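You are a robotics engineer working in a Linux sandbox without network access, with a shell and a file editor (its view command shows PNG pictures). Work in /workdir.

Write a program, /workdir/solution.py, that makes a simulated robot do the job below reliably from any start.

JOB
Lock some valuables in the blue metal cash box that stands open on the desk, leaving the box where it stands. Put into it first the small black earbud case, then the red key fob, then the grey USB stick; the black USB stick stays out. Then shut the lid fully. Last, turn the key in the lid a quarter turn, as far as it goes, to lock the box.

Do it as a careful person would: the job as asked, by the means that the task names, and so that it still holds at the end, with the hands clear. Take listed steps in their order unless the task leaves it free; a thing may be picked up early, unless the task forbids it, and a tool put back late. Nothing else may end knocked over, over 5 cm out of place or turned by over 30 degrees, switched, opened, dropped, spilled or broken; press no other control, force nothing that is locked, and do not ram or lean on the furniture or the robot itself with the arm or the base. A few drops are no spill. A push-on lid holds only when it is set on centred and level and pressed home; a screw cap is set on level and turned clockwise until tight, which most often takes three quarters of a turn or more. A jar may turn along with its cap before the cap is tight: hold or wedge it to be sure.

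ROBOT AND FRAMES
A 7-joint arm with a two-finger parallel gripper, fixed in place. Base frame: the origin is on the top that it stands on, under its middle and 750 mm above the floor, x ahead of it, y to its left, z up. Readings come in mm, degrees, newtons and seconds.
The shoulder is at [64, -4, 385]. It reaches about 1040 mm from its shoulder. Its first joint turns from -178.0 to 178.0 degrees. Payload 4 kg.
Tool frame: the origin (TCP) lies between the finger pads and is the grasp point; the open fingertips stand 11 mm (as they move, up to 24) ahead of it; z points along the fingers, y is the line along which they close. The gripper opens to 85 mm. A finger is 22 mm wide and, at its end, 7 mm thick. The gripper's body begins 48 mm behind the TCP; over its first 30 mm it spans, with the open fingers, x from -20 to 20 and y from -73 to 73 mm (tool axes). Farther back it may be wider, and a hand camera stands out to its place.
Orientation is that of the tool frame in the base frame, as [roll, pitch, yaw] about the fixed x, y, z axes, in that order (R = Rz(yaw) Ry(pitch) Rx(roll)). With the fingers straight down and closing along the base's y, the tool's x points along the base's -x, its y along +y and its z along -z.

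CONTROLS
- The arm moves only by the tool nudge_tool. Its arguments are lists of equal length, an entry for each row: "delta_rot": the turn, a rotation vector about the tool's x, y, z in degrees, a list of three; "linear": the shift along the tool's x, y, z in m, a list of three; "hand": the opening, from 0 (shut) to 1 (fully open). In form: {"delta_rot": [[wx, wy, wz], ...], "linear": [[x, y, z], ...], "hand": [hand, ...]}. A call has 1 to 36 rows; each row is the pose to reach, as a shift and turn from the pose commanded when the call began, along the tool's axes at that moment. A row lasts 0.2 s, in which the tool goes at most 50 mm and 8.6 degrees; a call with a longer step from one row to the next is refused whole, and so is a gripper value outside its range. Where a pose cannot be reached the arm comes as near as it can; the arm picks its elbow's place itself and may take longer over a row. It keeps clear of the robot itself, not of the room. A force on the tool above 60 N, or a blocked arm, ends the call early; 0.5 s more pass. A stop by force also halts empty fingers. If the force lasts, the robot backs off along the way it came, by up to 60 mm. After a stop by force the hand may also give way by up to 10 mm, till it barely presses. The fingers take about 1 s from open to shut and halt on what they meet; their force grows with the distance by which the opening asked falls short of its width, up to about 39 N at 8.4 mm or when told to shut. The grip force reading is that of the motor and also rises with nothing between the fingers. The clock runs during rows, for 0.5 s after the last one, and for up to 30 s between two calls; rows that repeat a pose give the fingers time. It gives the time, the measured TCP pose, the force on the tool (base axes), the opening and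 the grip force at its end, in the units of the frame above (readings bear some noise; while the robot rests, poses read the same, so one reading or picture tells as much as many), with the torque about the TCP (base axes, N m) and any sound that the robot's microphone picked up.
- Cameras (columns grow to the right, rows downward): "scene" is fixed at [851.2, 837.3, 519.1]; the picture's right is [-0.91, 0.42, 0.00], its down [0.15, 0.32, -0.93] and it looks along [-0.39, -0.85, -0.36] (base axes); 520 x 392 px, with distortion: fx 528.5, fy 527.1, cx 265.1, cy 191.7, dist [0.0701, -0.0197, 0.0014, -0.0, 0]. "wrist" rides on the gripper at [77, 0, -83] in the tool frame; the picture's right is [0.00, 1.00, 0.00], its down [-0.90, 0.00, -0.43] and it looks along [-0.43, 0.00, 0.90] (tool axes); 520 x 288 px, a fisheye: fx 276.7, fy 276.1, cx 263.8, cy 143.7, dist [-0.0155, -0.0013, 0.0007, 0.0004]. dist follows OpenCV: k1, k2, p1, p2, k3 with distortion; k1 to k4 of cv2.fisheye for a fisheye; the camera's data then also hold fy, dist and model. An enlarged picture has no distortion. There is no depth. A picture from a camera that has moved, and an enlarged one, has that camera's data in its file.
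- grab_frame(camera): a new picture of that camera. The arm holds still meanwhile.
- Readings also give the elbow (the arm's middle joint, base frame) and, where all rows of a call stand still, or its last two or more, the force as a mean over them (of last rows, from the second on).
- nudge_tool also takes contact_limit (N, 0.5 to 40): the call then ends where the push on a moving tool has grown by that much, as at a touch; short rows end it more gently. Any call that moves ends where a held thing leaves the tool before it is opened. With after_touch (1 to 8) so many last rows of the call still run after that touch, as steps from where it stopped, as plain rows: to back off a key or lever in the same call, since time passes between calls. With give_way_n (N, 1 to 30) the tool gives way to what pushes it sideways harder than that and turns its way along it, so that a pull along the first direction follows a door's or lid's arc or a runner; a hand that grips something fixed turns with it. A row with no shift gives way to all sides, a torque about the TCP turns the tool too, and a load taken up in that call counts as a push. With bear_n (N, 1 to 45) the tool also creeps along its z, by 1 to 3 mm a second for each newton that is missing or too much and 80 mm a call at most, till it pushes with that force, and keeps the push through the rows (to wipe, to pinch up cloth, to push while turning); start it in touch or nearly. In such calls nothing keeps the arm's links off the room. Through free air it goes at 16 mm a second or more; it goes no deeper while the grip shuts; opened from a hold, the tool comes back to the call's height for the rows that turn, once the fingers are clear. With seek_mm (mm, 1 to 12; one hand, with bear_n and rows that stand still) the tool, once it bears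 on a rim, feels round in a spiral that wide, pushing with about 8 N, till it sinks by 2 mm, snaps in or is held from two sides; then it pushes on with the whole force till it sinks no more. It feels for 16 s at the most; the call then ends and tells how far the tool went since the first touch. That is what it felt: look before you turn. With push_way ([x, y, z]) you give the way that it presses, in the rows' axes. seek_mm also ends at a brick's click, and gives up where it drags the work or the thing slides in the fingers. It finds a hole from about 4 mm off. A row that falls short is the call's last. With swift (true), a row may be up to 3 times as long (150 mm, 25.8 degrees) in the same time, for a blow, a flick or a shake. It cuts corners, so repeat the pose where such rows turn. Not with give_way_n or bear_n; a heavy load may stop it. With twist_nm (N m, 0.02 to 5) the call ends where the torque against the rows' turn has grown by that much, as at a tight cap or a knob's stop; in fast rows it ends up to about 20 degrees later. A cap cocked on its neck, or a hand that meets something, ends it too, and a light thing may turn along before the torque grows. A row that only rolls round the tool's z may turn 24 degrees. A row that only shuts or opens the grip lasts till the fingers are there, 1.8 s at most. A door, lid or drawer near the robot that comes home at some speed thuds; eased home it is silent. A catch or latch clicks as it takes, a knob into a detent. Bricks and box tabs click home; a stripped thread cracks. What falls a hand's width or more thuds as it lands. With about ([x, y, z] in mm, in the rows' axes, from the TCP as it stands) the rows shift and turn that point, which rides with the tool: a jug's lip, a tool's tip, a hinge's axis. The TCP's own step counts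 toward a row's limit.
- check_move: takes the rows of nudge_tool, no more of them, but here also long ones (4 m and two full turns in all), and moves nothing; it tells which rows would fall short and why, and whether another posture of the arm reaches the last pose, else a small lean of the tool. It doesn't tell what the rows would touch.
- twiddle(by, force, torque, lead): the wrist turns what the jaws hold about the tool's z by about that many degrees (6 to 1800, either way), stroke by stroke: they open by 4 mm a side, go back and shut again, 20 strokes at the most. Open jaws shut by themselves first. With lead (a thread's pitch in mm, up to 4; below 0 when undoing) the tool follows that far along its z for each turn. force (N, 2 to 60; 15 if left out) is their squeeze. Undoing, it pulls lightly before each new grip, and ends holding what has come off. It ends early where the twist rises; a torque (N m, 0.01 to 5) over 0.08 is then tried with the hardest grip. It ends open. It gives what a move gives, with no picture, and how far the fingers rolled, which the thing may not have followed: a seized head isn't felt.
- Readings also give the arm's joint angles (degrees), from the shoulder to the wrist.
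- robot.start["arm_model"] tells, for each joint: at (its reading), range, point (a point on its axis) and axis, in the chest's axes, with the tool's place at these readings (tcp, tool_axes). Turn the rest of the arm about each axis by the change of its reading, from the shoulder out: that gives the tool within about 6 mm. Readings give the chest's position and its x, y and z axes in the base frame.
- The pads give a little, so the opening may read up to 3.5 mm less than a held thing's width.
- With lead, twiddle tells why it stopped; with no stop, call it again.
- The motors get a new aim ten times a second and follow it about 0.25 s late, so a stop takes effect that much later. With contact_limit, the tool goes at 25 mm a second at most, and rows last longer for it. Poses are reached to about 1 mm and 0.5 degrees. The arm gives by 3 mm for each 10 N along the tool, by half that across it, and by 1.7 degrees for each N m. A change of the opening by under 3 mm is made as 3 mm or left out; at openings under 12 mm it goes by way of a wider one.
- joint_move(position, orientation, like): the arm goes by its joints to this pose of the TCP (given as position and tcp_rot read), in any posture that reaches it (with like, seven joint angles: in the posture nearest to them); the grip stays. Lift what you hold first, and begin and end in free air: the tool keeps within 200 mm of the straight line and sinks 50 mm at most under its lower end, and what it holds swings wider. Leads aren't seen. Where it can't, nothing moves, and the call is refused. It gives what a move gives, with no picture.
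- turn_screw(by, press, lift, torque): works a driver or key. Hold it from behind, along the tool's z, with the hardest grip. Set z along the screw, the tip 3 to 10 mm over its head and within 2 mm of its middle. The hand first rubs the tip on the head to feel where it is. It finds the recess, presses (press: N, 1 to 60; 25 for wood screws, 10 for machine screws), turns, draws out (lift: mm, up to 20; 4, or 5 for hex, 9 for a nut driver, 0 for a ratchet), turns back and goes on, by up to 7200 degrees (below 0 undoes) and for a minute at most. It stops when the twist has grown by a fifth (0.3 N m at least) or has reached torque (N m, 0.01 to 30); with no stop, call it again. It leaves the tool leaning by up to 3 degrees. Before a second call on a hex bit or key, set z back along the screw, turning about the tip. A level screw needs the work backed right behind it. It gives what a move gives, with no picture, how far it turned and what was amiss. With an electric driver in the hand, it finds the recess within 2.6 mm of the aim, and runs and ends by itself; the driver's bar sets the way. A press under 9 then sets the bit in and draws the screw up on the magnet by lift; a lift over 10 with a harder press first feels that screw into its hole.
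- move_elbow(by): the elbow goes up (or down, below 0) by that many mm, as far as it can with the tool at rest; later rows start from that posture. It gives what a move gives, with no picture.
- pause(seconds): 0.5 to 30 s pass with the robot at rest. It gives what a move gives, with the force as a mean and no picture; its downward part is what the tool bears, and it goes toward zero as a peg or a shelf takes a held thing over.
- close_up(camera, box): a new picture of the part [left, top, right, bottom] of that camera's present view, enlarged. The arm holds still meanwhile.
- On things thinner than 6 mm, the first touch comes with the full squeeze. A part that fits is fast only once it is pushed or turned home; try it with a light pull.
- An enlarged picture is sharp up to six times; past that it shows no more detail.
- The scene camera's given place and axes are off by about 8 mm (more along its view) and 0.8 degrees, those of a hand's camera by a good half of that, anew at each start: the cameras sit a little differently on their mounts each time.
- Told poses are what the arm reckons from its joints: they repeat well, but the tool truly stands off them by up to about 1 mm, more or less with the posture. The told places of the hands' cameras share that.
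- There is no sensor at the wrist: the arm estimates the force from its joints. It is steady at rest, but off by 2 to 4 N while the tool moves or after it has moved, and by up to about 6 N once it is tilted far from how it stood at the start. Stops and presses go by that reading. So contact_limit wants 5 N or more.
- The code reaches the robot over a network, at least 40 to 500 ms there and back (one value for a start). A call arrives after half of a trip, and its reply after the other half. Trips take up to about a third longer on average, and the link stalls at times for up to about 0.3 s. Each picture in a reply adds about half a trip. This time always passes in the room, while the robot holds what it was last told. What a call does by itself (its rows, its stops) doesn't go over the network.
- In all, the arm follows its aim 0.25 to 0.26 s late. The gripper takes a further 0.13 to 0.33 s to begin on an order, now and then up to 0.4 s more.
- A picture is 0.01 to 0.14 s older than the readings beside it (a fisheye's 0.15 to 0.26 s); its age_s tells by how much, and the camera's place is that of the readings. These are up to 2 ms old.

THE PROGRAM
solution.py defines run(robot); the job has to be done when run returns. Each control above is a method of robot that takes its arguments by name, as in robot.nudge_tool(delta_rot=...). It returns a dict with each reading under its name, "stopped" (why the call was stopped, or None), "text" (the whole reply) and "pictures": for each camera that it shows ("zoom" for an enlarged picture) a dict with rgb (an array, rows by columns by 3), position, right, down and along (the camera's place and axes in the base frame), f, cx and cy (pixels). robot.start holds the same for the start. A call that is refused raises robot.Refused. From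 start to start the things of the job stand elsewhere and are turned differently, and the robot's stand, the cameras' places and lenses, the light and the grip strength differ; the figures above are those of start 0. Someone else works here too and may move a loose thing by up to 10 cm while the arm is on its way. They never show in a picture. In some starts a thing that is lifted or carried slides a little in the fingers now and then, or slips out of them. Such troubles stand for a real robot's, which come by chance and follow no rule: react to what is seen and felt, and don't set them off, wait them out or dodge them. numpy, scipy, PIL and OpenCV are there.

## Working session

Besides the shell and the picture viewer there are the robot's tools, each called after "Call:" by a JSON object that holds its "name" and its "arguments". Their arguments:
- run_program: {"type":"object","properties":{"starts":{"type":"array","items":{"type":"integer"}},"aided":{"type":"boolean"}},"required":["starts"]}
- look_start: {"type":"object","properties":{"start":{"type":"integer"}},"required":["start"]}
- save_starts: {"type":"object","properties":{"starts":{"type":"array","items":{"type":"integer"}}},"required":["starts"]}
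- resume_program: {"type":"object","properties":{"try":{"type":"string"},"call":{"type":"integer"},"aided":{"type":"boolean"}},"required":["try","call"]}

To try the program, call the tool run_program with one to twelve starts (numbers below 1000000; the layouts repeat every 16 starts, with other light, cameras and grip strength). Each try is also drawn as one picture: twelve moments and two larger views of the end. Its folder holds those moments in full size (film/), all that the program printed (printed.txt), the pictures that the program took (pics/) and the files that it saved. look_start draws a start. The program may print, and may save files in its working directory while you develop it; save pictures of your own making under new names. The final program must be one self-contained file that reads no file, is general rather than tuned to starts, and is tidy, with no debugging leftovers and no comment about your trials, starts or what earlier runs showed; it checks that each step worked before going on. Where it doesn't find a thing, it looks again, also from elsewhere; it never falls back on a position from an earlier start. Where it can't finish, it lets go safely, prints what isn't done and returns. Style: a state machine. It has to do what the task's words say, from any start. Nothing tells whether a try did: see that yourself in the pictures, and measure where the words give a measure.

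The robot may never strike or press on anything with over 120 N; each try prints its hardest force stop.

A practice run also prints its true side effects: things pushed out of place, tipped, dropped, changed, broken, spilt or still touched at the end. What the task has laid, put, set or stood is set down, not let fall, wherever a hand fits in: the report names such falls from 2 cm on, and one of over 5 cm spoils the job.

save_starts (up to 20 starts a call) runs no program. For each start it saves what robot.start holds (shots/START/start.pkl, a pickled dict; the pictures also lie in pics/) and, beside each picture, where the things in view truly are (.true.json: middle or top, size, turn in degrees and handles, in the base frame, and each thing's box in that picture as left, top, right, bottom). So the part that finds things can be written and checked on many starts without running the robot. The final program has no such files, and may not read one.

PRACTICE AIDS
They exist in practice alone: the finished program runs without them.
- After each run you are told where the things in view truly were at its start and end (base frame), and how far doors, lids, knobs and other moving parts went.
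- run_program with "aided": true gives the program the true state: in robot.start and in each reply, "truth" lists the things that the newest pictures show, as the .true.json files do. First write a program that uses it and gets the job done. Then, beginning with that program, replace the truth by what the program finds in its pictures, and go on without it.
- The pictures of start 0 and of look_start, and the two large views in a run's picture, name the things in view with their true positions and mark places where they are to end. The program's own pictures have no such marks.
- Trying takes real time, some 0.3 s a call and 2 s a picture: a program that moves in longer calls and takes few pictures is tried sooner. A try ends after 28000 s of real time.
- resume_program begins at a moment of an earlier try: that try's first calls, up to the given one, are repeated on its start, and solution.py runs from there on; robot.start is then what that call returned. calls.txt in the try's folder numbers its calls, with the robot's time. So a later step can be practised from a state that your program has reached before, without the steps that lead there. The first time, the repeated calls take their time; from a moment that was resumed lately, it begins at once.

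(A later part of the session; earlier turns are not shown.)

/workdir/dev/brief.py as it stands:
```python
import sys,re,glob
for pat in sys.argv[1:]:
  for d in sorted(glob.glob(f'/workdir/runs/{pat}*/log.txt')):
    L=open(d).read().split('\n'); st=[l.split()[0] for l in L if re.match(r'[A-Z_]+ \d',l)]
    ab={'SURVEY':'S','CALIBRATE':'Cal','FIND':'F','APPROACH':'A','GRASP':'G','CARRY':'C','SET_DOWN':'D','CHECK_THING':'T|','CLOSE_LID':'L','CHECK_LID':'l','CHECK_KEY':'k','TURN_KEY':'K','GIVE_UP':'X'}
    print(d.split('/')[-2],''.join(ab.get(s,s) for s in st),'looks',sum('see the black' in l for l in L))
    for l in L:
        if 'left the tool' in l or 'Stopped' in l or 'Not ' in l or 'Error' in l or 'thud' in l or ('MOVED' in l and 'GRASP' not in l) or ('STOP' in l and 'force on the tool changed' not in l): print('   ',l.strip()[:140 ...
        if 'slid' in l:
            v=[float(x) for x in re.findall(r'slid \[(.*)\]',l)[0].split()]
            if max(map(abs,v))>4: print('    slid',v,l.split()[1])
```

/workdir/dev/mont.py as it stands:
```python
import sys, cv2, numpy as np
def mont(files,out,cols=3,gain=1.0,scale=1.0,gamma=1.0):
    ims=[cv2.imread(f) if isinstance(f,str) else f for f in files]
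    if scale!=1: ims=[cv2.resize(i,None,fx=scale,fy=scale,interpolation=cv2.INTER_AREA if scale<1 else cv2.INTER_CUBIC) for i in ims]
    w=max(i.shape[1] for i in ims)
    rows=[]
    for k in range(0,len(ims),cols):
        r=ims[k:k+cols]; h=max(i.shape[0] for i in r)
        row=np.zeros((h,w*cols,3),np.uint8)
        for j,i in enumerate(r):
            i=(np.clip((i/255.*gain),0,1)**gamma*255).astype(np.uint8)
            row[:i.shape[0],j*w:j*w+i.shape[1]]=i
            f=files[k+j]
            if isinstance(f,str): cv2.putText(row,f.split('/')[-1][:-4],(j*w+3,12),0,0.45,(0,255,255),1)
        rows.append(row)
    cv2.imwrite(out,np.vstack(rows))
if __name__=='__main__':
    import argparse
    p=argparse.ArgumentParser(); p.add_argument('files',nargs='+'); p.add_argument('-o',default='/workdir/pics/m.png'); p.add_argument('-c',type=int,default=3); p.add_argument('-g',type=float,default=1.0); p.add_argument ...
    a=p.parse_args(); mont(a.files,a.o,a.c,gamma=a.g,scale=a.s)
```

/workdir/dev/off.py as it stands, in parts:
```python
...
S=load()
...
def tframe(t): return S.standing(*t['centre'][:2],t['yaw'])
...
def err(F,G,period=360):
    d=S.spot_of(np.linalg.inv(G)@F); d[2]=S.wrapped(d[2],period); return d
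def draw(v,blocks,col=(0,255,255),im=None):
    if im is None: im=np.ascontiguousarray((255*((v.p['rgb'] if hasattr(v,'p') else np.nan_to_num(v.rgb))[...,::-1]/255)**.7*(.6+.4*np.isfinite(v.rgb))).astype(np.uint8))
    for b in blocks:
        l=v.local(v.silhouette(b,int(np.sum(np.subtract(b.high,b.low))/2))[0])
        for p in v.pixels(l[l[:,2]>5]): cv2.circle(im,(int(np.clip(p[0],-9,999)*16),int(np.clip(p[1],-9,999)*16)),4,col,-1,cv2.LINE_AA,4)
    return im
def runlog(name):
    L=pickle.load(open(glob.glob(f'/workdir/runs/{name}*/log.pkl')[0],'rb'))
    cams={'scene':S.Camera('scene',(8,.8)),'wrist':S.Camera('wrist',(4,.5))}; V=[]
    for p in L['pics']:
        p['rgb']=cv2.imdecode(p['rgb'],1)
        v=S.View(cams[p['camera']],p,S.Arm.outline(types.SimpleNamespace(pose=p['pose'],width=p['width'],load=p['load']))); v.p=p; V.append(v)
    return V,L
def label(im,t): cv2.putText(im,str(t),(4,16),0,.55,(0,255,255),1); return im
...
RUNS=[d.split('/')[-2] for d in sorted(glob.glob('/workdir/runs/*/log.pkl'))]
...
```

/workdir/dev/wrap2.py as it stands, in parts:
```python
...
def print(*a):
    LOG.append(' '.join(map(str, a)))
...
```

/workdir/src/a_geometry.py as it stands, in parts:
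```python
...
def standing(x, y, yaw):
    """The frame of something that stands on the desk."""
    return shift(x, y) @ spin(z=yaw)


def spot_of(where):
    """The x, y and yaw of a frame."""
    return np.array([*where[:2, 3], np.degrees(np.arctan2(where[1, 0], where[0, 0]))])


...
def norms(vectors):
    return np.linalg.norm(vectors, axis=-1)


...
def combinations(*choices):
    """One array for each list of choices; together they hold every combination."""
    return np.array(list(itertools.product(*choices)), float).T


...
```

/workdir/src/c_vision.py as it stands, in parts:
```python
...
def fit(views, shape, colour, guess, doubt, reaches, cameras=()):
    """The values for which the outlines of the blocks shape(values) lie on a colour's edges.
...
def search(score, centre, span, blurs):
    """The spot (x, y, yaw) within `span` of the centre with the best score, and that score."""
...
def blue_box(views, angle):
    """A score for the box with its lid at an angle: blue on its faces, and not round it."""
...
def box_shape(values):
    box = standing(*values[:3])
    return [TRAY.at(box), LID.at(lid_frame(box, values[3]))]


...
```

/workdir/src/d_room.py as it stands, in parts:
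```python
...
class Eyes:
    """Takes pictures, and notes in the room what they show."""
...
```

Call:
{"name": "run_program", "arguments": {"starts": [14,25,30,18,19,21,22,23,26,27,31,41], "aided": true}}

```text
start 14: the program ran to its end; ended at 412 s after 167 calls; force stops 0; side effects: none; picture: runs/026_start14/film.png
truly, at the start (base frame, mm): earbud case middle [538.0, 139.0, 13.0], turned -87.0 degrees; cash box middle [390.0, 111.0, 30.0], turned -88.0 degrees; key fob middle [616.0, 34.0, 6.0], turned -100.0 degrees; USB stick middle [180.0, -222.0, 4.0], turned 180.0 degrees; cash box lid middle [485.0, 114.0, 138.0], turned to 100.0 degrees (shut 0.0, open 100.0); cash box key middle [508.0, 115.0, 178.0], turned to 90.0 degrees (shut 0.0, open 90.0); monitor middle [537.0, -134.0, 211.0], turned 180.0 degrees; monitor power point switch middle [690.0, -337.0, 202.0], turned to 8.0 degrees (shut -8.0, open 8.0); monitor plug middle [690.0, -329.0, 150.0], turned 180.0 degrees; monitor cord middle [653.0, -241.0, 57.0]; coin middle [403.0, 54.0, 6.0], turned -85.0 degrees; coin middle [402.0, 96.0, 5.0], turned -92.0 degrees; coin middle [348.0, 48.0, 5.0], turned -92.0 degrees
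truly, at the end (base frame, mm): cash box middle [389.0, 115.0, 30.0], turned -86.0 degrees; cash box lid middle [387.0, 115.0, 65.0], turned to -0.0 degrees (shut 0.0, open 100.0); cash box key middle [344.0, 112.0, 82.0], turned to -0.0 degrees (shut 0.0, open 90.0); monitor middle [537.0, -134.0, 211.0], turned 180.0 degrees; desk drawer key middle [255.0, 203.0, -78.0], turned to 0.0 degrees (shut 0.0, open 90.0); USB stick middle [220.0, -222.0, 4.0], turned 180.0 degrees; desk drawer middle [126.0, 39.0, -113.0], slid to 0.0 (shut 0.0, open 320.0); monitor cord middle [653.0, -241.0, 57.0]
truly, parts that move: cash box lid turns from 0 (shut) to 100 (open) degrees: 100 at the start, -0 to 100 on the way, -0 at the end; cash box key turns from 0 (shut) to 90 (open) degrees: 90 at the start, -0 to 90 on the way, -0 at the end; monitor power point switch turns from -8 (shut) to 8 (open) degrees: 8 at the start, 8 to 8 on the way, 8 at the end; desk drawer key turns from 0 (shut) to 90 (open) degrees: 0 at the start, 0 to 0 on the way, 0 at the end; desk drawer slides from 0 (shut) to 320 (open) mm: 0 at the start, 0 to 0 on the way, 0 at the end
The three things are in the box, its lid is shut and its key is turned.

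start 25: the program ran to its end; ended at 403 s after 160 calls; force stops 0; side effects: none; picture: runs/026_start25/film.png
truly, at the start (base frame, mm): earbud case middle [444.0, 53.0, 13.0], turned -82.0 degrees; cash box middle [297.0, 141.0, 30.0], turned -175.0 degrees; key fob middle [613.0, 152.0, 6.0], turned -22.0 degrees; USB stick middle [130.0, -222.0, 4.0], turned 180.0 degrees; cash box lid middle [305.0, 46.0, 138.0], turned to 100.0 degrees (shut 0.0, open 100.0); coin middle [330.0, 193.0, 5.0], turned -171.0 degrees; coin middle [369.0, 197.0, 6.0], turned -179.0 degrees; coin middle [280.0, 180.0, 5.0], turned -171.0 degrees
truly, at the end (base frame, mm): cash box middle [298.0, 140.0, 30.0], turned -173.0 degrees; cash box lid middle [297.0, 142.0, 65.0], turned to -0.0 degrees (shut 0.0, open 100.0); cash box key middle [292.0, 185.0, 82.0], turned to 0.0 degrees (shut 0.0, open 90.0); desk drawer key middle [205.0, 203.0, -78.0], turned to 0.0 degrees (shut 0.0, open 90.0); monitor middle [487.0, -135.0, 211.0], turned 180.0 degrees
truly, parts that move: cash box lid turns from 0 (shut) to 100 (open) degrees: 100 at the start, -0 to 100 on the way, -0 at the end; cash box key turns from 0 (shut) to 90 (open) degrees: 90 at the start, -0 to 90 on the way, 0 at the end; desk drawer key turns from 0 (shut) to 90 (open) degrees: 0 at the start, 0 to 0 on the way, 0 at the end; desk drawer slides from 0 (shut) to 320 (open) mm: 0 at the start, 0 to 0 on the way, 0 at the end
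The three things are in the box, its lid is shut and its key is turned.

start 30: the program ran to its end; ended at 389 s after 158 calls; force stops 0; side effects: none; picture: runs/026_start30/film.png
truly, at the start (base frame, mm): earbud case middle [538.0, 139.0, 13.0], turned -87.0 degrees; cash box middle [390.0, 111.0, 30.0], turned -88.0 degrees; key fob middle [616.0, 34.0, 6.0], turned -100.0 degrees; USB stick middle [180.0, -222.0, 4.0], turned 180.0 degrees; cash box lid middle [485.0, 114.0, 138.0], turned to 100.0 degrees (shut 0.0, open 100.0); cash box key middle [508.0, 115.0, 178.0], turned to 90.0 degrees (shut 0.0, open 90.0); monitor middle [537.0, -142.0, 211.0], turned -178.0 degrees; monitor cord middle [652.0, -245.0, 56.0]; coin middle [403.0, 54.0, 6.0], turned -85.0 degrees
truly, at the end (base frame, mm): cash box middle [388.0, 112.0, 30.0], turned -87.0 degrees; cash box lid middle [386.0, 112.0, 65.0], turned to -0.0 degrees (shut 0.0, open 100.0); cash box key middle [343.0, 109.0, 82.0], turned to 0.0 degrees (shut 0.0, open 90.0); monitor middle [537.0, -142.0, 211.0], turned -178.0 degrees; desk drawer key middle [255.0, 203.0, -78.0], turned to 0.0 degrees (shut 0.0, open 90.0); USB stick middle [220.0, -222.0, 4.0], turned 180.0 degrees; desk drawer middle [126.0, 39.0, -113.0], slid to 0.0 (shut 0.0, open 320.0)
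truly, parts that move: cash box lid turns from 0 (shut) to 100 (open) degrees: 100 at the start, 0 to 100 on the way, -0 at the end; cash box key turns from 0 (shut) to 90 (open) degrees: 90 at the start, -0 to 90 on the way, 0 at the end; desk drawer key turns from 0 (shut) to 90 (open) degrees: 0 at the start, 0 to 0 on the way, 0 at the end; desk drawer slides from 0 (shut) to 320 (open) mm: 0 at the start, 0 to 0 on the way, 0 at the end
The three things are in the box, its lid is shut and its key is turned.

start 18: the program ran to its end; ended at 375 s after 151 calls; force stops 0; side effects: none; picture: runs/026_start18/film.png
truly, at the start (base frame, mm): earbud case middle [576.0, -2.0, 13.0], turned 173.0 degrees; cash box middle [402.0, 84.0, 30.0], turned -147.0 degrees; key fob middle [825.0, 8.0, 6.0], turned -168.0 degrees; USB stick middle [180.0, -222.0, 4.0], turned 180.0 degrees; cash box lid middle [454.0, 4.0, 138.0], turned to 100.0 degrees (shut 0.0, open 100.0); monitor middle [537.0, -135.0, 211.0], turned 180.0 degrees; coin middle [473.0, 116.0, 6.0], turned -143.0 degrees; coin middle [439.0, 168.0, 6.0], turned -151.0 degrees; coin middle [436.0, 90.0, 5.0], turned -144.0 degrees; coin middle [407.0, 145.0, 5.0], turned -143.0 degrees; coin middle [396.0, 66.0, 5.0], turned -151.0 degrees; coin middle [369.0, 111.0, 5.0], turned -143.0 degrees; coin middle [361.0, 43.0, 6.0], turned -143.0 degrees
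truly, at the end (base frame, mm): cash box middle [404.0, 84.0, 30.0], turned -145.0 degrees; cash box lid middle [403.0, 85.0, 65.0], turned to -0.0 degrees (shut 0.0, open 100.0); cash box key middle [378.0, 121.0, 82.0], turned to 0.0 degrees (shut 0.0, open 90.0); monitor middle [537.0, -135.0, 211.0], turned 180.0 degrees; desk drawer key middle [255.0, 203.0, -78.0], turned to 0.0 degrees (shut 0.0, open 90.0); USB stick middle [220.0, -222.0, 4.0], turned 180.0 degrees; desk drawer middle [126.0, 39.0, -113.0], slid to 0.0 (shut 0.0, open 320.0); monitor cord middle [652.0, -242.0, 57.0]
truly, parts that move: cash box lid turns from 0 (shut) to 100 (open) degrees: 100 at the start, -0 to 100 on the way, -0 at the end; cash box key turns from 0 (shut) to 90 (open) degrees: 90 at the start, -0 to 90 on the way, 0 at the end; desk drawer key turns from 0 (shut) to 90 (open) degrees: 0 at the start, 0 to 0 on the way, 0 at the end; desk drawer slides from 0 (shut) to 320 (open) mm: 0 at the start, 0 to 0 on the way, 0 at the end
The three things are in the box, its lid is shut and its key is turned.

start 19: the program ran to its end; ended at 307 s after 139 calls; force stops 0; side effects: none; picture: runs/026_start19/film.png
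truly, at the start (base frame, mm): earbud case middle [854.0, -66.0, 13.0], turned 171.0 degrees; cash box middle [540.0, 92.0, 30.0], turned -64.0 degrees; key fob middle [791.0, 160.0, 6.0], turned -160.0 degrees; USB stick middle [180.0, -222.0, 4.0], turned 180.0 degrees; cash box lid middle [625.0, 134.0, 138.0], turned to 100.0 degrees (shut 0.0, open 100.0); cash box key middle [646.0, 144.0, 178.0], turned to 90.0 degrees (shut 0.0, open 90.0)
truly, at the end (base frame, mm): cash box middle [539.0, 94.0, 30.0], turned -62.0 degrees; cash box lid middle [537.0, 93.0, 65.0], turned to -0.0 degrees (shut 0.0, open 100.0); cash box key middle [499.0, 72.0, 82.0], turned to 0.0 degrees (shut 0.0, open 90.0); monitor middle [537.0, -135.0, 211.0], turned 180.0 degrees; monitor cord middle [652.0, -242.0, 57.0]; desk drawer key middle [255.0, 203.0, -78.0], turned to 0.0 degrees (shut 0.0, open 90.0); USB stick middle [220.0, -222.0, 4.0], turned 180.0 degrees
truly, parts that move: cash box lid turns from 0 (shut) to 100 (open) degrees: 100 at the start, -0 to 100 on the way, -0 at the end; cash box key turns from 0 (shut) to 90 (open) degrees: 90 at the start, -0 to 90 on the way, 0 at the end; desk drawer key turns from 0 (shut) to 90 (open) degrees: 0 at the start, 0 to 0 on the way, 0 at the end; desk drawer slides from 0 (shut) to 320 (open) mm: 0 at the start, 0 to 0 on the way, 0 at the end
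The three things are in the box, its lid is shut and its key is turned.

start 21: the program ran to its end; ended at 354 s after 147 calls; force stops 0; side effects: none; picture: runs/026_start21/film.png
truly, at the start (base frame, mm): earbud case middle [744.0, 32.0, 13.0], turned -161.0 degrees; cash box middle [384.0, 85.0, 30.0], turned -81.0 degrees; key fob middle [615.0, 120.0, 6.0], turned -138.0 degrees; USB stick middle [180.0, -222.0, 4.0], turned 180.0 degrees; cash box lid middle [478.0, 99.0, 138.0], turned to 100.0 degrees (shut 0.0, open 100.0); cash box key middle [501.0, 103.0, 178.0], turned to 90.0 degrees (shut 0.0, open 90.0); monitor middle [537.0, -135.0, 211.0], turned 180.0 degrees; monitor power point switch middle [690.0, -337.0, 202.0], turned to 8.0 degrees (shut -8.0, open 8.0); monitor plug middle [690.0, -329.0, 150.0], turned 180.0 degrees
truly, at the end (base frame, mm): cash box middle [389.0, 93.0, 30.0], turned -78.0 degrees; cash box lid middle [388.0, 92.0, 65.0], turned to -0.0 degrees (shut 0.0, open 100.0); cash box key middle [345.0, 84.0, 82.0], turned to 0.0 degrees (shut 0.0, open 90.0); monitor middle [537.0, -135.0, 211.0], turned 180.0 degrees; USB stick middle [220.0, -222.0, 4.0], turned 180.0 degrees; desk drawer middle [126.0, 39.0, -113.0], slid to 0.0 (shut 0.0, open 320.0); monitor cord middle [652.0, -242.0, 57.0]
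truly, parts that move: cash box lid turns from 0 (shut) to 100 (open) degrees: 100 at the start, -0 to 100 on the way, -0 at the end; cash box key turns from 0 (shut) to 90 (open) degrees: 90 at the start, -0 to 90 on the way, 0 at the end; monitor power point switch turns from -8 (shut) to 8 (open) degrees: 8 at the start, 8 to 8 on the way, 8 at the end; desk drawer slides from 0 (shut) to 320 (open) mm: 0 at the start, 0 to 0 on the way, 0 at the end; desk drawer key turns from 0 (shut) to 90 (open) degrees: 0 at the start, 0 to 0 on the way, 0 at the end
The three things are in the box, its lid is shut and its key is turned.

start 22: the program ran to its end; ended at 357 s after 142 calls; force stops 0; side effects: none; picture: runs/026_start22/film.png
truly, at the start (base frame, mm): earbud case middle [555.0, 121.0, 13.0], turned 164.0 degrees; cash box middle [374.0, 118.0, 30.0], turned 165.0 degrees; key fob middle [731.0, 121.0, 6.0], turned 2.0 degrees; USB stick middle [180.0, -222.0, 4.0], turned 180.0 degrees; cash box lid middle [350.0, 26.0, 138.0], turned to 100.0 degrees (shut 0.0, open 100.0); coin middle [326.0, 176.0, 5.0], turned 161.0 degrees; coin middle [371.0, 161.0, 5.0], turned 170.0 degrees; coin middle [422.0, 156.0, 5.0], turned 170.0 degrees; coin middle [316.0, 121.0, 6.0], turned 169.0 degrees; coin middle [357.0, 111.0, 5.0], turned 162.0 degrees; coin middle [461.0, 147.0, 6.0], turned 161.0 degrees; coin middle [401.0, 97.0, 5.0], turned 168.0 degrees
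truly, at the end (base frame, mm): cash box middle [375.0, 119.0, 30.0], turned 168.0 degrees; cash box lid middle [375.0, 120.0, 65.0], turned to -0.0 degrees (shut 0.0, open 100.0); cash box key middle [384.0, 163.0, 82.0], turned to 0.0 degrees (shut 0.0, open 90.0); desk drawer key middle [255.0, 203.0, -78.0], turned to 0.0 degrees (shut 0.0, open 90.0); monitor middle [537.0, -135.0, 211.0], turned 180.0 degrees
truly, parts that move: cash box lid turns from 0 (shut) to 100 (open) degrees: 100 at the start, -0 to 100 on the way, -0 at the end; cash box key turns from 0 (shut) to 90 (open) degrees: 90 at the start, -0 to 90 on the way, 0 at the end; desk drawer key turns from 0 (shut) to 90 (open) degrees: 0 at the start, 0 to 0 on the way, 0 at the end; desk drawer slides from 0 (shut) to 320 (open) mm: 0 at the start, 0 to 0 on the way, 0 at the end
The three things are in the box, its lid is shut and its key is turned.

start 23: the program ran to its end; ended at 382 s after 154 calls; force stops 0; side effects: none; picture: runs/026_start23/film.png
truly, at the start (base frame, mm): earbud case middle [914.0, 40.0, 13.0], turned 141.0 degrees; cash box middle [494.0, 123.0, 30.0], turned 93.0 degrees; key fob middle [821.0, 145.0, 6.0], turned 148.0 degrees; USB stick middle [180.0, -222.0, 4.0], turned 180.0 degrees; cash box lid middle [399.0, 117.0, 138.0], turned to 100.0 degrees (shut 0.0, open 100.0); cash box key middle [376.0, 116.0, 178.0], turned to 90.0 degrees (shut 0.0, open 90.0); monitor middle [537.0, -135.0, 211.0], turned 180.0 degrees; coin middle [487.0, 46.0, 6.0], turned 97.0 degrees; coin middle [549.0, 49.0, 6.0], turned 89.0 degrees; coin middle [482.0, 91.0, 5.0], turned 96.0 degrees; coin middle [545.0, 89.0, 5.0], turned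 98.0 degrees; coin middle [482.0, 137.0, 5.0], turned 90.0 degrees; coin middle [534.0, 139.0, 5.0], turned 98.0 degrees; coin middle [479.0, 179.0, 6.0], turned 97.0 degrees; coin middle [535.0, 187.0, 5.0], turned 89.0 degrees; monitor cord middle [653.0, -241.0, 57.0]
truly, at the end (base frame, mm): cash box middle [496.0, 122.0, 30.0], turned 96.0 degrees; cash box lid middle [497.0, 122.0, 65.0], turned to -0.0 degrees (shut 0.0, open 100.0); cash box key middle [540.0, 126.0, 82.0], turned to 0.0 degrees (shut 0.0, open 90.0); monitor middle [537.0, -135.0, 211.0], turned 180.0 degrees; monitor cord middle [653.0, -241.0, 57.0]; PIN note middle [910.0, 120.0, 1.0], its own corners [[933.0, 156.0, 0.0], [874.0, 143.0, 0.0], [887.0, 84.0, 0.0], [946.0, 97.0, 0.0]], 100% lying open; desk drawer key middle [255.0, 203.0, -78.0], turned to 0.0 degrees (shut 0.0, open 90.0)
truly, parts that move: cash box lid turns from 0 (shut) to 100 (open) degrees: 100 at the start, -0 to 100 on the way, -0 at the end; cash box key turns from 0 (shut) to 90 (open) degrees: 90 at the start, -0 to 90 on the way, 0 at the end; desk drawer slides from 0 (shut) to 320 (open) mm: 0 at the start, 0 to 0 on the way, 0 at the end; desk drawer key turns from 0 (shut) to 90 (open) degrees: 0 at the start, 0 to 0 on the way, 0 at the end
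The three things are in the box, its lid is shut and its key is turned.

start 26: the program ran to its end; ended at 335 s after 144 calls; force stops 0; side effects: none; picture: runs/026_start26/film.png
truly, at the start (base frame, mm): earbud case middle [771.0, -1.0, 13.0], turned -172.0 degrees; cash box middle [396.0, 102.0, 30.0], turned 79.0 degrees; key fob middle [640.0, 38.0, 6.0], turned 126.0 degrees; USB stick middle [180.0, -222.0, 4.0], turned 180.0 degrees; cash box lid middle [303.0, 120.0, 138.0], turned to 100.0 degrees (shut 0.0, open 100.0); cash box key middle [280.0, 124.0, 178.0], turned to 90.0 degrees (shut 0.0, open 90.0); monitor middle [537.0, -135.0, 211.0], turned 180.0 degrees; USB stick middle [220.0, -222.0, 4.0], turned 180.0 degrees
truly, at the end (base frame, mm): cash box middle [398.0, 100.0, 30.0], turned 81.0 degrees; cash box lid middle [399.0, 99.0, 65.0], turned to -0.0 degrees (shut 0.0, open 100.0); cash box key middle [442.0, 93.0, 82.0], turned to 0.0 degrees (shut 0.0, open 90.0); monitor middle [537.0, -135.0, 211.0], turned 180.0 degrees; monitor cord middle [652.0, -242.0, 57.0]; desk drawer key middle [255.0, 203.0, -78.0], turned to 0.0 degrees (shut 0.0, open 90.0); USB stick middle [220.0, -222.0, 4.0], turned 180.0 degrees
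truly, parts that move: cash box lid turns from 0 (shut) to 100 (open) degrees: 100 at the start, -0 to 100 on the way, -0 at the end; cash box key turns from 0 (shut) to 90 (open) degrees: 90 at the start, -0 to 90 on the way, 0 at the end; desk drawer key turns from 0 (shut) to 90 (open) degrees: 0 at the start, 0 to 0 on the way, 0 at the end; monitor power point switch turns from -8 (shut) to 8 (open) degrees: 8 at the start, 8 to 8 on the way, 8 at the end; desk drawer slides from 0 (shut) to 320 (open) mm: 0 at the start, 0 to 0 on the way, 0 at the end
The three things are in the box, its lid is shut and its key is turned.

start 27: the program ran to its end; ended at 378 s after 159 calls; force stops 0; side effects: none; picture: runs/026_start27/film.png
truly, at the start (base frame, mm): earbud case middle [270.0, -829.0, 13.0], turned 13.0 degrees; cash box middle [200.0, -303.0, 30.0], turned 19.0 degrees; key fob middle [262.0, -552.0, 6.0], turned 151.0 degrees; USB stick middle [-122.0, -180.0, 4.0], turned 90.0 degrees; cash box lid middle [169.0, -213.0, 138.0], turned to 100.0 degrees (shut 0.0, open 100.0); cash box key middle [162.0, -191.0, 178.0], turned to 90.0 degrees (shut 0.0, open 90.0)
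truly, at the end (base frame, mm): cash box middle [198.0, -305.0, 30.0], turned 21.0 degrees; cash box lid middle [199.0, -306.0, 65.0], turned to -0.0 degrees (shut 0.0, open 100.0); cash box key middle [215.0, -346.0, 82.0], turned to 0.0 degrees (shut 0.0, open 90.0); monitor middle [-35.0, -537.0, 211.0], turned 90.0 degrees; desk drawer key middle [303.0, -255.0, -78.0], turned to 0.0 degrees (shut 0.0, open 90.0); USB stick middle [-122.0, -220.0, 4.0], turned 90.0 degrees; desk drawer middle [139.0, -126.0, -113.0], slid to 0.0 (shut 0.0, open 320.0); monitor cord middle [-141.0, -653.0, 57.0]
truly, parts that move: cash box lid turns from 0 (shut) to 100 (open) degrees: 100 at the start, -0 to 100 on the way, -0 at the end; cash box key turns from 0 (shut) to 90 (open) degrees: 90 at the start, -0 to 90 on the way, 0 at the end; desk drawer key turns from 0 (shut) to 90 (open) degrees: 0 at the start, 0 to 0 on the way, 0 at the end; desk drawer slides from 0 (shut) to 320 (open) mm: 0 at the start, 0 to 0 on the way, 0 at the end
The three things are in the box, its lid is shut and its key is turned.

start 31: the program ran to its end; ended at 349 s after 140 calls; force stops 0; side effects: none; picture: runs/026_start31/film.png
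truly, at the start (base frame, mm): earbud case middle [849.0, -4.0, 13.0], turned 162.0 degrees; cash box middle [303.0, 106.0, 30.0], turned 54.0 degrees; key fob middle [658.0, -3.0, 6.0], turned -10.0 degrees; USB stick middle [180.0, -222.0, 4.0], turned 180.0 degrees; cash box lid middle [226.0, 162.0, 138.0], turned to 100.0 degrees (shut 0.0, open 100.0); cash box key middle [207.0, 176.0, 178.0], turned to 90.0 degrees (shut 0.0, open 90.0); monitor middle [537.0, -135.0, 211.0], turned 180.0 degrees; monitor plug middle [690.0, -329.0, 150.0], turned 180.0 degrees; monitor cord middle [652.0, -242.0, 57.0]
truly, at the end (base frame, mm): cash box middle [303.0, 105.0, 30.0], turned 55.0 degrees; cash box lid middle [305.0, 104.0, 65.0], turned to -0.0 degrees (shut 0.0, open 100.0); cash box key middle [340.0, 79.0, 82.0], turned to -0.0 degrees (shut 0.0, open 90.0); monitor middle [537.0, -135.0, 211.0], turned 180.0 degrees; USB stick middle [220.0, -222.0, 4.0], turned 180.0 degrees; desk drawer key middle [255.0, 203.0, -78.0], turned to 0.0 degrees (shut 0.0, open 90.0); desk drawer middle [126.0, 39.0, -113.0], slid to 0.0 (shut 0.0, open 320.0); monitor cord middle [652.0, -242.0, 57.0]
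truly, parts that move: cash box lid turns from 0 (shut) to 100 (open) degrees: 100 at the start, -0 to 100 on the way, -0 at the end; cash box key turns from 0 (shut) to 90 (open) degrees: 90 at the start, -0 to 90 on the way, -0 at the end; monitor power point switch turns from -8 (shut) to 8 (open) degrees: 8 at the start, 8 to 8 on the way, 8 at the end; desk drawer key turns from 0 (shut) to 90 (open) degrees: 0 at the start, 0 to 0 on the way, 0 at the end; desk drawer slides from 0 (shut) to 320 (open) mm: 0 at the start, 0 to 0 on the way, 0 at the end
The three things are in the box, its lid is shut and its key is turned.

start 41: the program ran to its end; ended at 215 s after 103 calls; force stops 0; side effects: none; picture: runs/026_start41/film.png
truly, at the start (base frame, mm): earbud case middle [444.0, 53.0, 13.0], turned -82.0 degrees; cash box middle [297.0, 141.0, 30.0], turned -175.0 degrees; key fob middle [613.0, 152.0, 6.0], turned -22.0 degrees; USB stick middle [130.0, -222.0, 4.0], turned 180.0 degrees; cash box lid middle [305.0, 46.0, 138.0], turned to 100.0 degrees (shut 0.0, open 100.0); cash box key middle [307.0, 23.0, 178.0], turned to 90.0 degrees (shut 0.0, open 90.0); monitor middle [487.0, -135.0, 211.0], turned 180.0 degrees; coin middle [375.0, 136.0, 6.0], turned -171.0 degrees; coin middle [369.0, 197.0, 6.0], turned -179.0 degrees; coin middle [330.0, 130.0, 5.0], turned -172.0 degrees; coin middle [330.0, 193.0, 5.0], turned -171.0 degrees
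truly, at the end (base frame, mm): earbud case middle [417.0, 61.0, 13.0], turned -14.0 degrees; cash box middle [252.0, 120.0, 30.0], turned -178.0 degrees; key fob middle [613.0, 152.0, 6.0], turned -22.0 degrees; USB stick middle [130.0, -222.0, 4.0], turned 180.0 degrees; cash box lid middle [254.0, 25.0, 138.0], turned to 100.0 degrees (shut 0.0, open 100.0); coin middle [335.0, 112.0, 6.0], turned -174.0 degrees; coin middle [289.0, 107.0, 5.0], turned -175.0 degrees; monitor middle [487.0, -135.0, 211.0], turned 180.0 degrees; coin middle [290.0, 170.0, 5.0], turned -173.0 degrees; coin middle [242.0, 106.0, 5.0], turned 179.0 degrees; coin middle [240.0, 159.0, 5.0], turned -174.0 degrees; coin middle [201.0, 103.0, 6.0], turned -173.0 degrees; coin middle [192.0, 160.0, 5.0], turned 178.0 degrees; desk drawer key middle [205.0, 203.0, -78.0], turned to 0.0 degrees (shut 0.0, open 90.0); monitor cord middle [602.0, -242.0, 57.0]; USB stick middle [170.0, -222.0, 4.0], turned 180.0 degrees
truly, parts that move: cash box lid turns from 0 (shut) to 100 (open) degrees: 100 at the start, 99.9 to 100 on the way, 100 at the end; cash box key turns from 0 (shut) to 90 (open) degrees: 90 at the start, 90 to 90 on the way, 90 at the end; desk drawer key turns from 0 (shut) to 90 (open) degrees: 0 at the start, 0 to 0 on the way, 0 at the end; desk drawer slides from 0 (shut) to 320 (open) mm: 0 at the start, 0 to 0 on the way, 0 at the end
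   STOP 99 nudge_tool [422.1, 65.0, 25.5] [0.5, 0.9, 1.2] 54.7 stopped in row 10: the force on the tool changed by as much  None
```

```bash
cd /workdir && python3 dev/brief.py 026 | cut -c1-170 | head -70; sed -n 1,60p runs/026_start41/log.txt | cut -c1-200
```

```text
026_start14 SCalFAFAGCDT|FAGCDT|FAGCDT|LlkKlk looks 2
026_start18 SCalFAGCDT|FAGCDT|FAGCDT|LlkKlk looks 3
026_start19 SCalFAGCDT|FAGCDT|FAGCDT|LlkKlk looks 2
026_start21 SCalFAGCDT|FAGCDT|FAGCDT|LlkKlk looks 2
    slid [-2.1, 0.6, 5.0] 106
    MOVED earbud case [390.0, 31.0, 19.0] [396.0, 36.0, 19.0] 8 CLOSE_LID 121
    MOVED cash box [384.0, 85.0, 30.0] [389.0, 90.0, 30.0] 0 CLOSE_LID 121
    MOVED USB stick [344.0, 95.0, 8.0] [349.0, 99.0, 8.0] 90 CLOSE_LID 121
    STOP 124 nudge_tool [294.9, 74.7, 86.8] [-0.5, 0.2, -0.4] 64.4 None thud
026_start22 SCalFAGCDT|FAGCDT|FAGCDT|LlkKlk looks 2
026_start23 SCalFAGCDT|FAGFAGCDT|FAGCDT|LlkKlk looks 2
026_start25 SCalFAAGCDT|FAGCFAGCDT|FAGCDT|LlkKlk looks 2
    STOP 61 joint_move [624.2, 30.5, 102.4] [-1.5, -1.0, 1.0] 0.0 the held thing left the tool; the commanded pose is now the  None
026_start26 SCalFAGCDT|FAGCDT|FAGCDT|LlkKlk looks 2
    slid [0.7, -0.6, 4.8] 102
026_start27 SCalFAGCDT|FAGFAGCDT|FAGCDT|LlkKlk looks 3
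026_start30 SCalFAGCDT|FAGCDT|FAGCDT|LlkKlk looks 2
026_start31 SCalFAGCDT|FAGCDT|FAGCDT|LlkKlk looks 2
    slid [-4.9, 0.5, -2.3] 40
026_start41 SCalFAAGCCDCCDCCDCCDCCDX looks 0
    MOVED cash box [297.0, 141.0, 30.0] [262.0, 141.0, 30.0] 0 CARRY 39
    MOVED cash box [262.0, 140.0, 30.0] [259.0, 135.0, 30.0] 0 SET_DOWN 45
    Stopped at CARRY: it failed again and again.
    Not done: put in the earbud case, put in the key fob, put in the grey USB stick, shut the lid, turn the key
    MOVED earbud case [198.0, 77.0, 97.0] [348.0, 85.0, 116.0] 8 GIVE_UP 96
    MOVED earbud case [348.0, 85.0, 116.0] [416.0, 61.0, 92.0] 0 GIVE_UP 97
    MOVED earbud case [416.0, 61.0, 92.0] [416.0, 61.0, 21.0] 0 GIVE_UP 98
    MOVED earbud case [416.0, 61.0, 21.0] [416.0, 62.0, 13.0] 0 GIVE_UP 99
SURVEY 0 0.0 [542. 127. 386.] [-14.  36. -53.  74.  28.  83. 143.] w 85.1 cpu 0
   search [ 302.5  110.4 -175.5] 0.47
   search [ 302.2  110.5 -175.8] 0.38
   fit 9 [ 299.9  111.  -175.   100. ] 0.046 ('err', array([-0.2, 30.1, -0. ])) [ 1.4 -1.2 -3.4  0.2  0.1 -0. ] [-0.4  2.5  9.9  0.1  0.2 -0.1]
   search [ 488.2 -110.3 -181.7] 0.31
   fit 6 [ 490.3 -121.7   -3.2] 0.026 
   search [391.  -69.7   0.6] 0.14
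   fit 6 [387.6 -62.1  -0.2] 0.013 
CALIBRATE 16 27.9 [388. 149. 480.] [ 28.   6.   4.  86.  -0.  88. -72.] w 85.1 cpu 5
   fit 12 [ 300.1  106.3 -175.1   99.9] 0.069 ('err', array([-0.1, 34.8, -0.1])) [ 0.1 -1.  -4.1  0.2  0.2 -0.1] [-1.6  3.  13.9  0.3  0.3 -0. ]
   search [ 492.4 -114.5 -183.5] 0.28
   fit 6 [ 490.  -124.6   -3.6] 0.024 
   search [391.  -54.4  -1.5] 0.14
   fit 6 [388.5 -61.8  -0.2] 0.011 
   guess [('earbu', array([451. ,  55.7, 120. ])), ('key f', array([613.5, 153.2, 162. ])), ('grey ', array([ 128.5, -221.8,  -90. ]))]
FIND 24 54.4 [296. 107. 230.] [ 22.  12.  -4. 132.   3.  37.  23.] w 85.1 cpu 23
   see the earbud case 0.62 [443.6  54.2  90. ] ('err', array([-1.2, -0.3, -8. ]))
   see the key fob 0.75 [613.9 152.  156. ] ('err', array([ 0.9,  0.3, -2. ]))
   clutter [(444, -252, 588, -108), (516, -84, 588, 0)]
APPROACH 26 76.4 [399.  64. 302.] [ 19.   5.   4. 124.   8.  39. -29.] w 85.1 cpu 27
   see the earbud case 0.42 [446.6  50.2 114. ] ('err', array([ 3.1,  2.1, 16. ]))
APPROACH 30 89.4 [463.  43.  96.] [  0.  48.   0. 102. -11.  44. -22.] w 73.3 cpu 30
   see the earbud case 0.42 [444.6  49.2 114. ] ('err', array([ 3.8,  0. , 16. ]))
GRASP 33 95.4 [465.  37.  97.] [ -1.  48.   1. 102. -13.  43. -24.] w 66.4 cpu 32
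   MOVED earbud case [443.0, 51.0, 13.0] [459.0, 40.0, 85.0] 0 GRASP 36
CARRY 37 108.0 [465.  37.  98.] [ -1.  48.   1. 102. -13.  44. -24.] w 54.7 cpu 32
     via [590.  57. 153.] 54.7 112.0
   MOVED cash box [297.0, 141.0, 30.0] [262.0, 141.0, 30.0] 0 CARRY 39
     via [255.  98. 110.] 54.7 114.3
   fit 2 [ 300.2  106.  -175.3  100. ] 0.007 ('err', array([-41.6,  30.8,  10.7]))
   search [ 266.1   98.3 -186.9] 0.40
   fit 2 [ 264.7  105.8 -186.    98.9] 0.083 ('err', array([-6.4, 34.8,  0. ]))
CARRY 41 114.3 [255.  98. 110.] [ 29.  37.  -0. 135.   5.  23.   2.] w 54.7 cpu 34
     via [219. 106. 110.] 54.7 118.7
   fit 2 [264.4 105.5 174.   99.2] 0.107 ('err', array([-5.9, 34.1, -0. ]))
SET_DOWN 44 118.7 [219. 106. 110.] [ 31.  37.  -0. 140.  -4.  18.  -2.] w 54.7 cpu 35 slid [-3.4 -0.2  1.2] 0
   MOVED cash box [262.0, 140.0, 30.0] [259.0, 135.0, 30.0] 0 SET_DOWN 45
   STOP 45 nudge_tool [218.7, 105.6, 85.0] [0.1, 0.4, -1.4] 54.7 stopped in row 7: the force on the tool changed by as much a None
   STOP 47 nudge_tool [218.8, 106.1, 78.0] [0.3, 2.6, -1.8] 54.7 stopped in row 7: the force on the tool changed by as much a None
   STOP 48 nudge_tool [219.2, 106.1, 75.3] [0.1, 2.6, -1.1] 54.7 stopped in row 5: the force on the tool changed by as much a None
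   STOP 49 nudge_tool [218.6, 106.2, 73.7] [-0.6, 1.6, -1.1] 54.7 stopped in row 3: the force on the tool changed by as much a None
CARRY 50 131.0 [218. 104. 110.] [ 30.  36.  -0. 140.  -4.  18.  -2.] w 54.7 cpu 35
     via [218. 105. 110.] 54.7 133.2
   fit 2 [261.3 100.4 175.8  99.2] 0.091 ('err', array([-5.6, 33.3, -0.2]))
CARRY 53 133.2 [218. 105. 110.] [ 30.  37.  -0. 140.  -4.  18.  -2.] w 54.7 cpu 37
     via [215.  99. 109.] 54.7 136.4
   fit 2 [260.9  99.8 176.1  99. ] 0.108 ('err', array([-5.3, 33.9,  0.1]))
SET_DOWN 56 136.4 [215.  99. 109.] [ 30.  37.   0. 141.  -4.  17.  -1.] w 54.7 cpu 38 slid [-2.7  0.4  2. ] 0
   STOP 57 nudge_tool [215.6, 99.3, 85.9] [2.0, 2.7, -1.6] 54.7 stopped in row 7: the force on the tool changed by as much a None
   STOP 59 nudge_tool [215.2, 99.1, 84.0] [0.2, 1.4, -1.9] 54.7 stopped in row 4: the force on the tool changed by as much a None
   STOP 60 nudge_tool [215.7, 99.4, 81.7] [0.2, 3.5, -1.9] 54.7 stopped in row 3: the force on the tool changed by as much a None
   STOP 61 nudge_tool [215.2, 99.4, 79.4] [-0.2, 3.0, -1.5] 54.7 stopped in row 5: the force on the tool changed by as much a None
CARRY 62 148.0 [215.  97. 110.] [ 30.  36.   0. 142.  -3.  17.  -1.] w 54.7 cpu 38
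     via [215.  97. 109.] 54.7 150.2
   fit 2 [259.   95.6 177.7  99.2] 0.095 ('err', array([-4.2, 34.2, -0.3]))
CARRY 65 150.2 [215.  97. 109.] [ 30.  36.   0. 142.  -3.  17.  -1.] w 54.7 cpu 39
     via [214.  93. 110.] 54.7 153.4
   fit 2 [258.8  94.8 178.   99.1] 0.099 ('err', array([-4. , 34.1, -0. ]))
SET_DOWN 68 153.4 [214.  93. 110.] [ 31.  36.   0. 142.  -2.  16.  -0.] w 54.7 cpu 40 slid [-2.8  0.8  1.5] 0
   STOP 69 nudge_tool [213.5, 93.4, 92.7] [0.7, 1.5, -0.5] 54.7 stopped in row 6: the force on the tool changed by as much a None
```

```bash
cd /workdir/dev && cat > t35.py <<'E'
from off import *
V,L=runlog('026_start41'); ims=[]
for v in V[:13]:
    im=draw(v,S.box_shape([300.1,106.3,-175.1,100])); im=draw(v,S.box_shape([297,141,-175,100]),(0,255,0),im)
    if v.p['n']>3: ims.append(label(cv2.resize(im,None,fx=.75,fy=.75,interpolation=cv2.INTER_AREA),(v.p['n'],v.p['camera'])))
mont(ims,'/workdir/pics/m.png',4)
E
OMP_NUM_THREADS=1 python3 t35.py
```

```text
(no output)
```

View /workdir/pics/m.png

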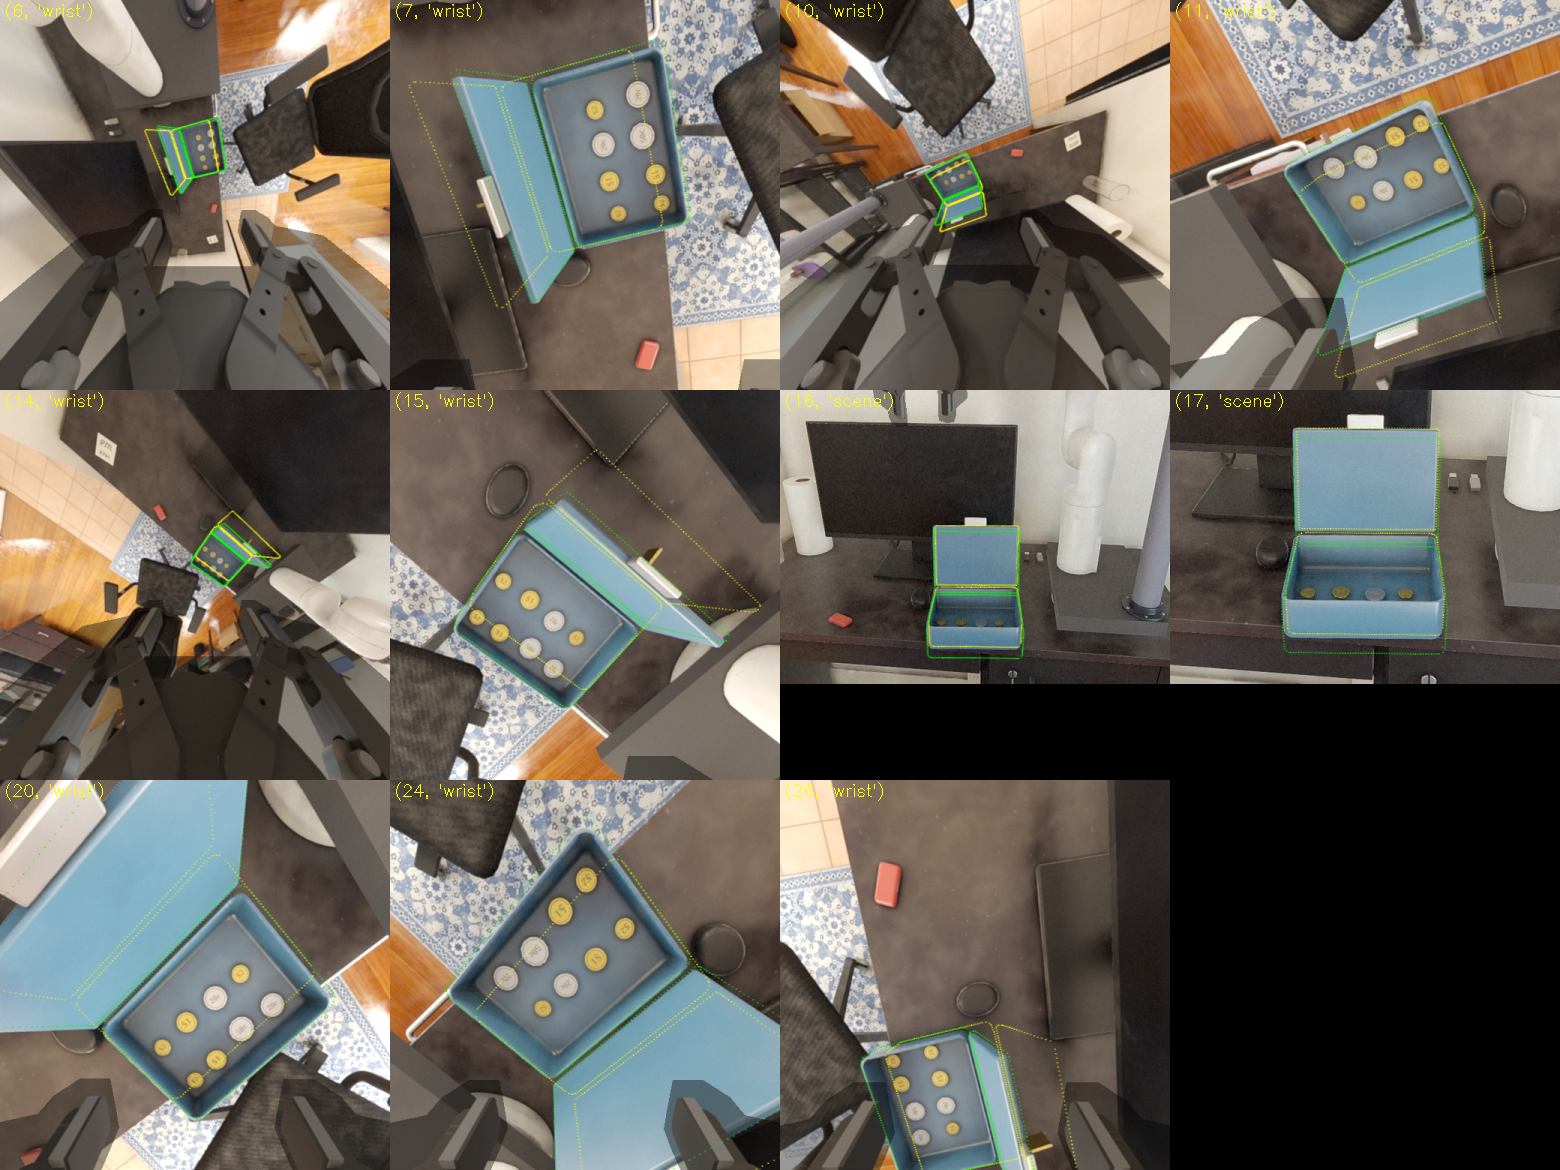

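```bash
cd /workdir/dev && cat > t36.py <<'E'
from off import *
import time
part=int(sys.argv[1])
names=[r for r in RUNS if int(r[:3])>=20 and r!='021_start6']
rng=np.random.default_rng(0)
for name in names[part::2]:
    V,L=runlog(name); W=[v for v in V if v.p['tag']=='SURVEY']; T=tframe(W[-1].p['T']['cash box']); t=S.spot_of(T)
    OV=[W[k] for k in (0,1,2,4,6,8)]; wr=[v for v in W if v.camera.name=='wrist']
    e=lambda s:err(S.standing(*s[:3]),T)
    s1=S.search(S.blue_box(OV,100),(300,0,0),(700,700,200),S.Eyes.BOX_BLURS)
    s2=S.search(S.blue_box(wr,100),(300,0,0),(700,700,200),S.Eyes.BOX_BLURS)
    out=[]
    t0=time.process_time()
    for reaches in ((20,12,7,4),(45,30,20,12,7,4)):
        ok=0; sup=[]; bad=[0]
        for dx,dy in S.combinations((-30,0,30),(-30,0,30)).T:
            s=S.spot_of(T@S.standing(dx,dy,rng.uniform(-6,6)))
            v,q=S.fit(wr,S.box_shape,S.BLUE,[*s,100],(50,50,20,.3),reaches)
            if S.norms(e(v)[:2])<10: ok+=1; sup.append(q)
            else: bad.append(q)
        out.append('%d %.3f/%.3f'%(ok,min(sup or [0]),max(bad)))
    print(name,e(s1[0]).round(),'%.2f'%s1[1],e(s2[0]).round(),'%.2f'%s2[1],out,'%.1f'%(time.process_time()-t0),flush=True)
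E
(OMP_NUM_THREADS=1 python3 t36.py 0 > /tmp/a0.txt & OMP_NUM_THREADS=1 python3 t36.py 1 > /tmp/a6.txt; wait); cat /tmp/a0.txt /tmp/a6.txt
```

```text
020_start0 [-4.  0.  1.] 0.37 [-5. -1. -1.] 0.41 ['4 0.035/0.026', '9 0.035/0.000'] 3.1
020_start9 [-4. -2.  1.] 0.46 [-2. -2.  0.] 0.44 ['4 0.025/0.019', '9 0.038/0.000'] 3.0
021_start3 [-3.  3. -1.] 0.37 [-1. -6. -0.] 0.40 ['2 0.042/0.022', '6 0.042/0.016'] 3.0
021_start7 [ 1. 28. -1.] 0.31 [-0.  2.  1.] 0.38 ['4 0.044/0.026', '9 0.046/0.000'] 3.1
022_start10 [ 4. -3.  1.] 0.34 [ 0.  1. -0.] 0.35 ['2 0.079/0.050', '9 0.076/0.000'] 3.1
022_start12 [-1. -2.  0.] 0.47 [-1. -3.  0.] 0.44 ['3 0.045/0.036', '9 0.055/0.000'] 3.2
022_start5 [ 6.  2. -0.] 0.42 [ 4. -1. -1.] 0.39 ['2 0.031/0.035', '9 0.030/0.000'] 3.0
023_start1 [-15.  18.  -5.] 0.32 [11. -1.  0.] 0.30 ['4 0.033/0.034', '9 0.033/0.000'] 3.1
023_start14 [-12.  17.  -4.] 0.31 [10. -1.  0.] 0.30 ['2 0.034/0.029', '9 0.034/0.000'] 2.9
023_start16 [-7. -4. -7.] 0.34 [-12.   1.  -6.] 0.34 ['4 0.024/0.034', '9 0.046/0.000'] 3.0
023_start24 [-7.  2. -2.] 0.45 [-2. -0.  1.] 0.44 ['5 0.052/0.032', '9 0.059/0.000'] 3.2
023_start28 [-14.   5.  -3.] 0.34 [-5.  1.  0.] 0.32 ['4 0.022/0.018', '9 0.040/0.000'] 3.0
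026_start14 [-15.  17.  -4.] 0.32 [11. -0.  1.] 0.31 ['2 0.031/0.031', '9 0.031/0.000'] 3.2
026_start19 [-0. -7.  1.] 0.53 [-0. -7.  0.] 0.61 ['4 0.048/0.020', '9 0.047/0.000'] 3.1
026_start22 [-3.  7.  2.] 0.48 [-4.  5. -0.] 0.41 ['4 0.025/0.023', '9 0.027/0.000'] 3.1
026_start25 [-6.  3. -0.] 0.58 [1. 0. 0.] 0.57 ['5 0.065/0.031', '9 0.063/0.000'] 3.0
026_start27 [-3.  1. -2.] 0.31 [ 2. -2. -1.] 0.40 ['3 0.045/0.030', '9 0.044/0.000'] 3.1
026_start31 [-1. -2.  0.] 0.44 [-1. -3. -0.] 0.48 ['3 0.055/0.030', '6 0.056/0.019'] 3.1
020_start4 [-2. -3. -0.] 0.27 [-0. -2.  0.] 0.44 ['6 0.045/0.020', '9 0.046/0.000'] 3.2
021_start2 [-10.  -5.  -1.] 0.29 [-3. -8.  1.] 0.33 ['6 0.026/0.034', '9 0.030/0.000'] 3.2
021_start4 [-2. -2. -0.] 0.28 [ 1. -2. -0.] 0.44 ['4 0.040/0.019', '9 0.040/0.000'] 3.1
021_start8 [ 3. -1. -1.] 0.36 [ 4. -2. -0.] 0.36 ['4 0.060/0.046', '9 0.053/0.000'] 3.4
022_start11 [-3. -2. -1.] 0.45 [-2. -1. -2.] 0.49 ['2 0.032/0.020', '9 0.031/0.000'] 3.3
022_start17 [13. -5. -0.] 0.42 [ 5. -4. -1.] 0.37 ['3 0.034/0.038', '9 0.020/0.000'] 3.1
022_start6 [-6.  2.  3.] 0.37 [0. 2. 1.] 0.44 ['3 0.068/0.042', '9 0.068/0.000'] 3.0
023_start13 [ 1. -3.  1.] 0.43 [-4.  2. -1.] 0.41 ['3 0.041/0.039', '9 0.041/0.000'] 3.1
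023_start15 [-5.  8. -2.] 0.26 [-5. -2. -2.] 0.29 ['2 0.046/0.035', '8 0.050/0.011'] 2.9
023_start20 [ 4. -2.  0.] 0.33 [-1.  0. -1.] 0.39 ['4 0.035/0.037', '9 0.072/0.000'] 3.2
023_start25 [-5.  3. -0.] 0.57 [2. 0. 0.] 0.56 ['6 0.052/0.027', '9 0.065/0.000'] 2.9
023_start29 [ 1. 14.  3.] 0.30 [-1. -3.  0.] 0.39 ['2 0.048/0.022', '9 0.048/0.000'] 2.9
026_start18 [ 1. -1. -1.] 0.38 [ 2. -0.  0.] 0.47 ['4 0.032/0.033', '9 0.067/0.000'] 2.9
026_start21 [-7.  7. -4.] 0.34 [-3.  7. -1.] 0.33 ['2 0.043/0.034', '9 0.036/0.000'] 3.0
026_start23 [-11.   5.  -1.] 0.33 [-1. -1.  1.] 0.34 ['4 0.040/0.030', '8 0.046/0.027'] 2.9
026_start26 [20. 17. 11.] 0.31 [-0.  0. -1.] 0.34 ['2 0.042/0.032', '9 0.042/0.000'] 3.1
026_start30 [-2.  1. -1.] 0.34 [ 1. -1. -0.] 0.42 ['2 0.040/0.025', '9 0.042/0.000'] 3.0
026_start41 [-3. 30. -1.] 0.37 [-2. -1. -0.] 0.33 ['3 0.031/0.028', '9 0.052/0.000'] 3.1
```

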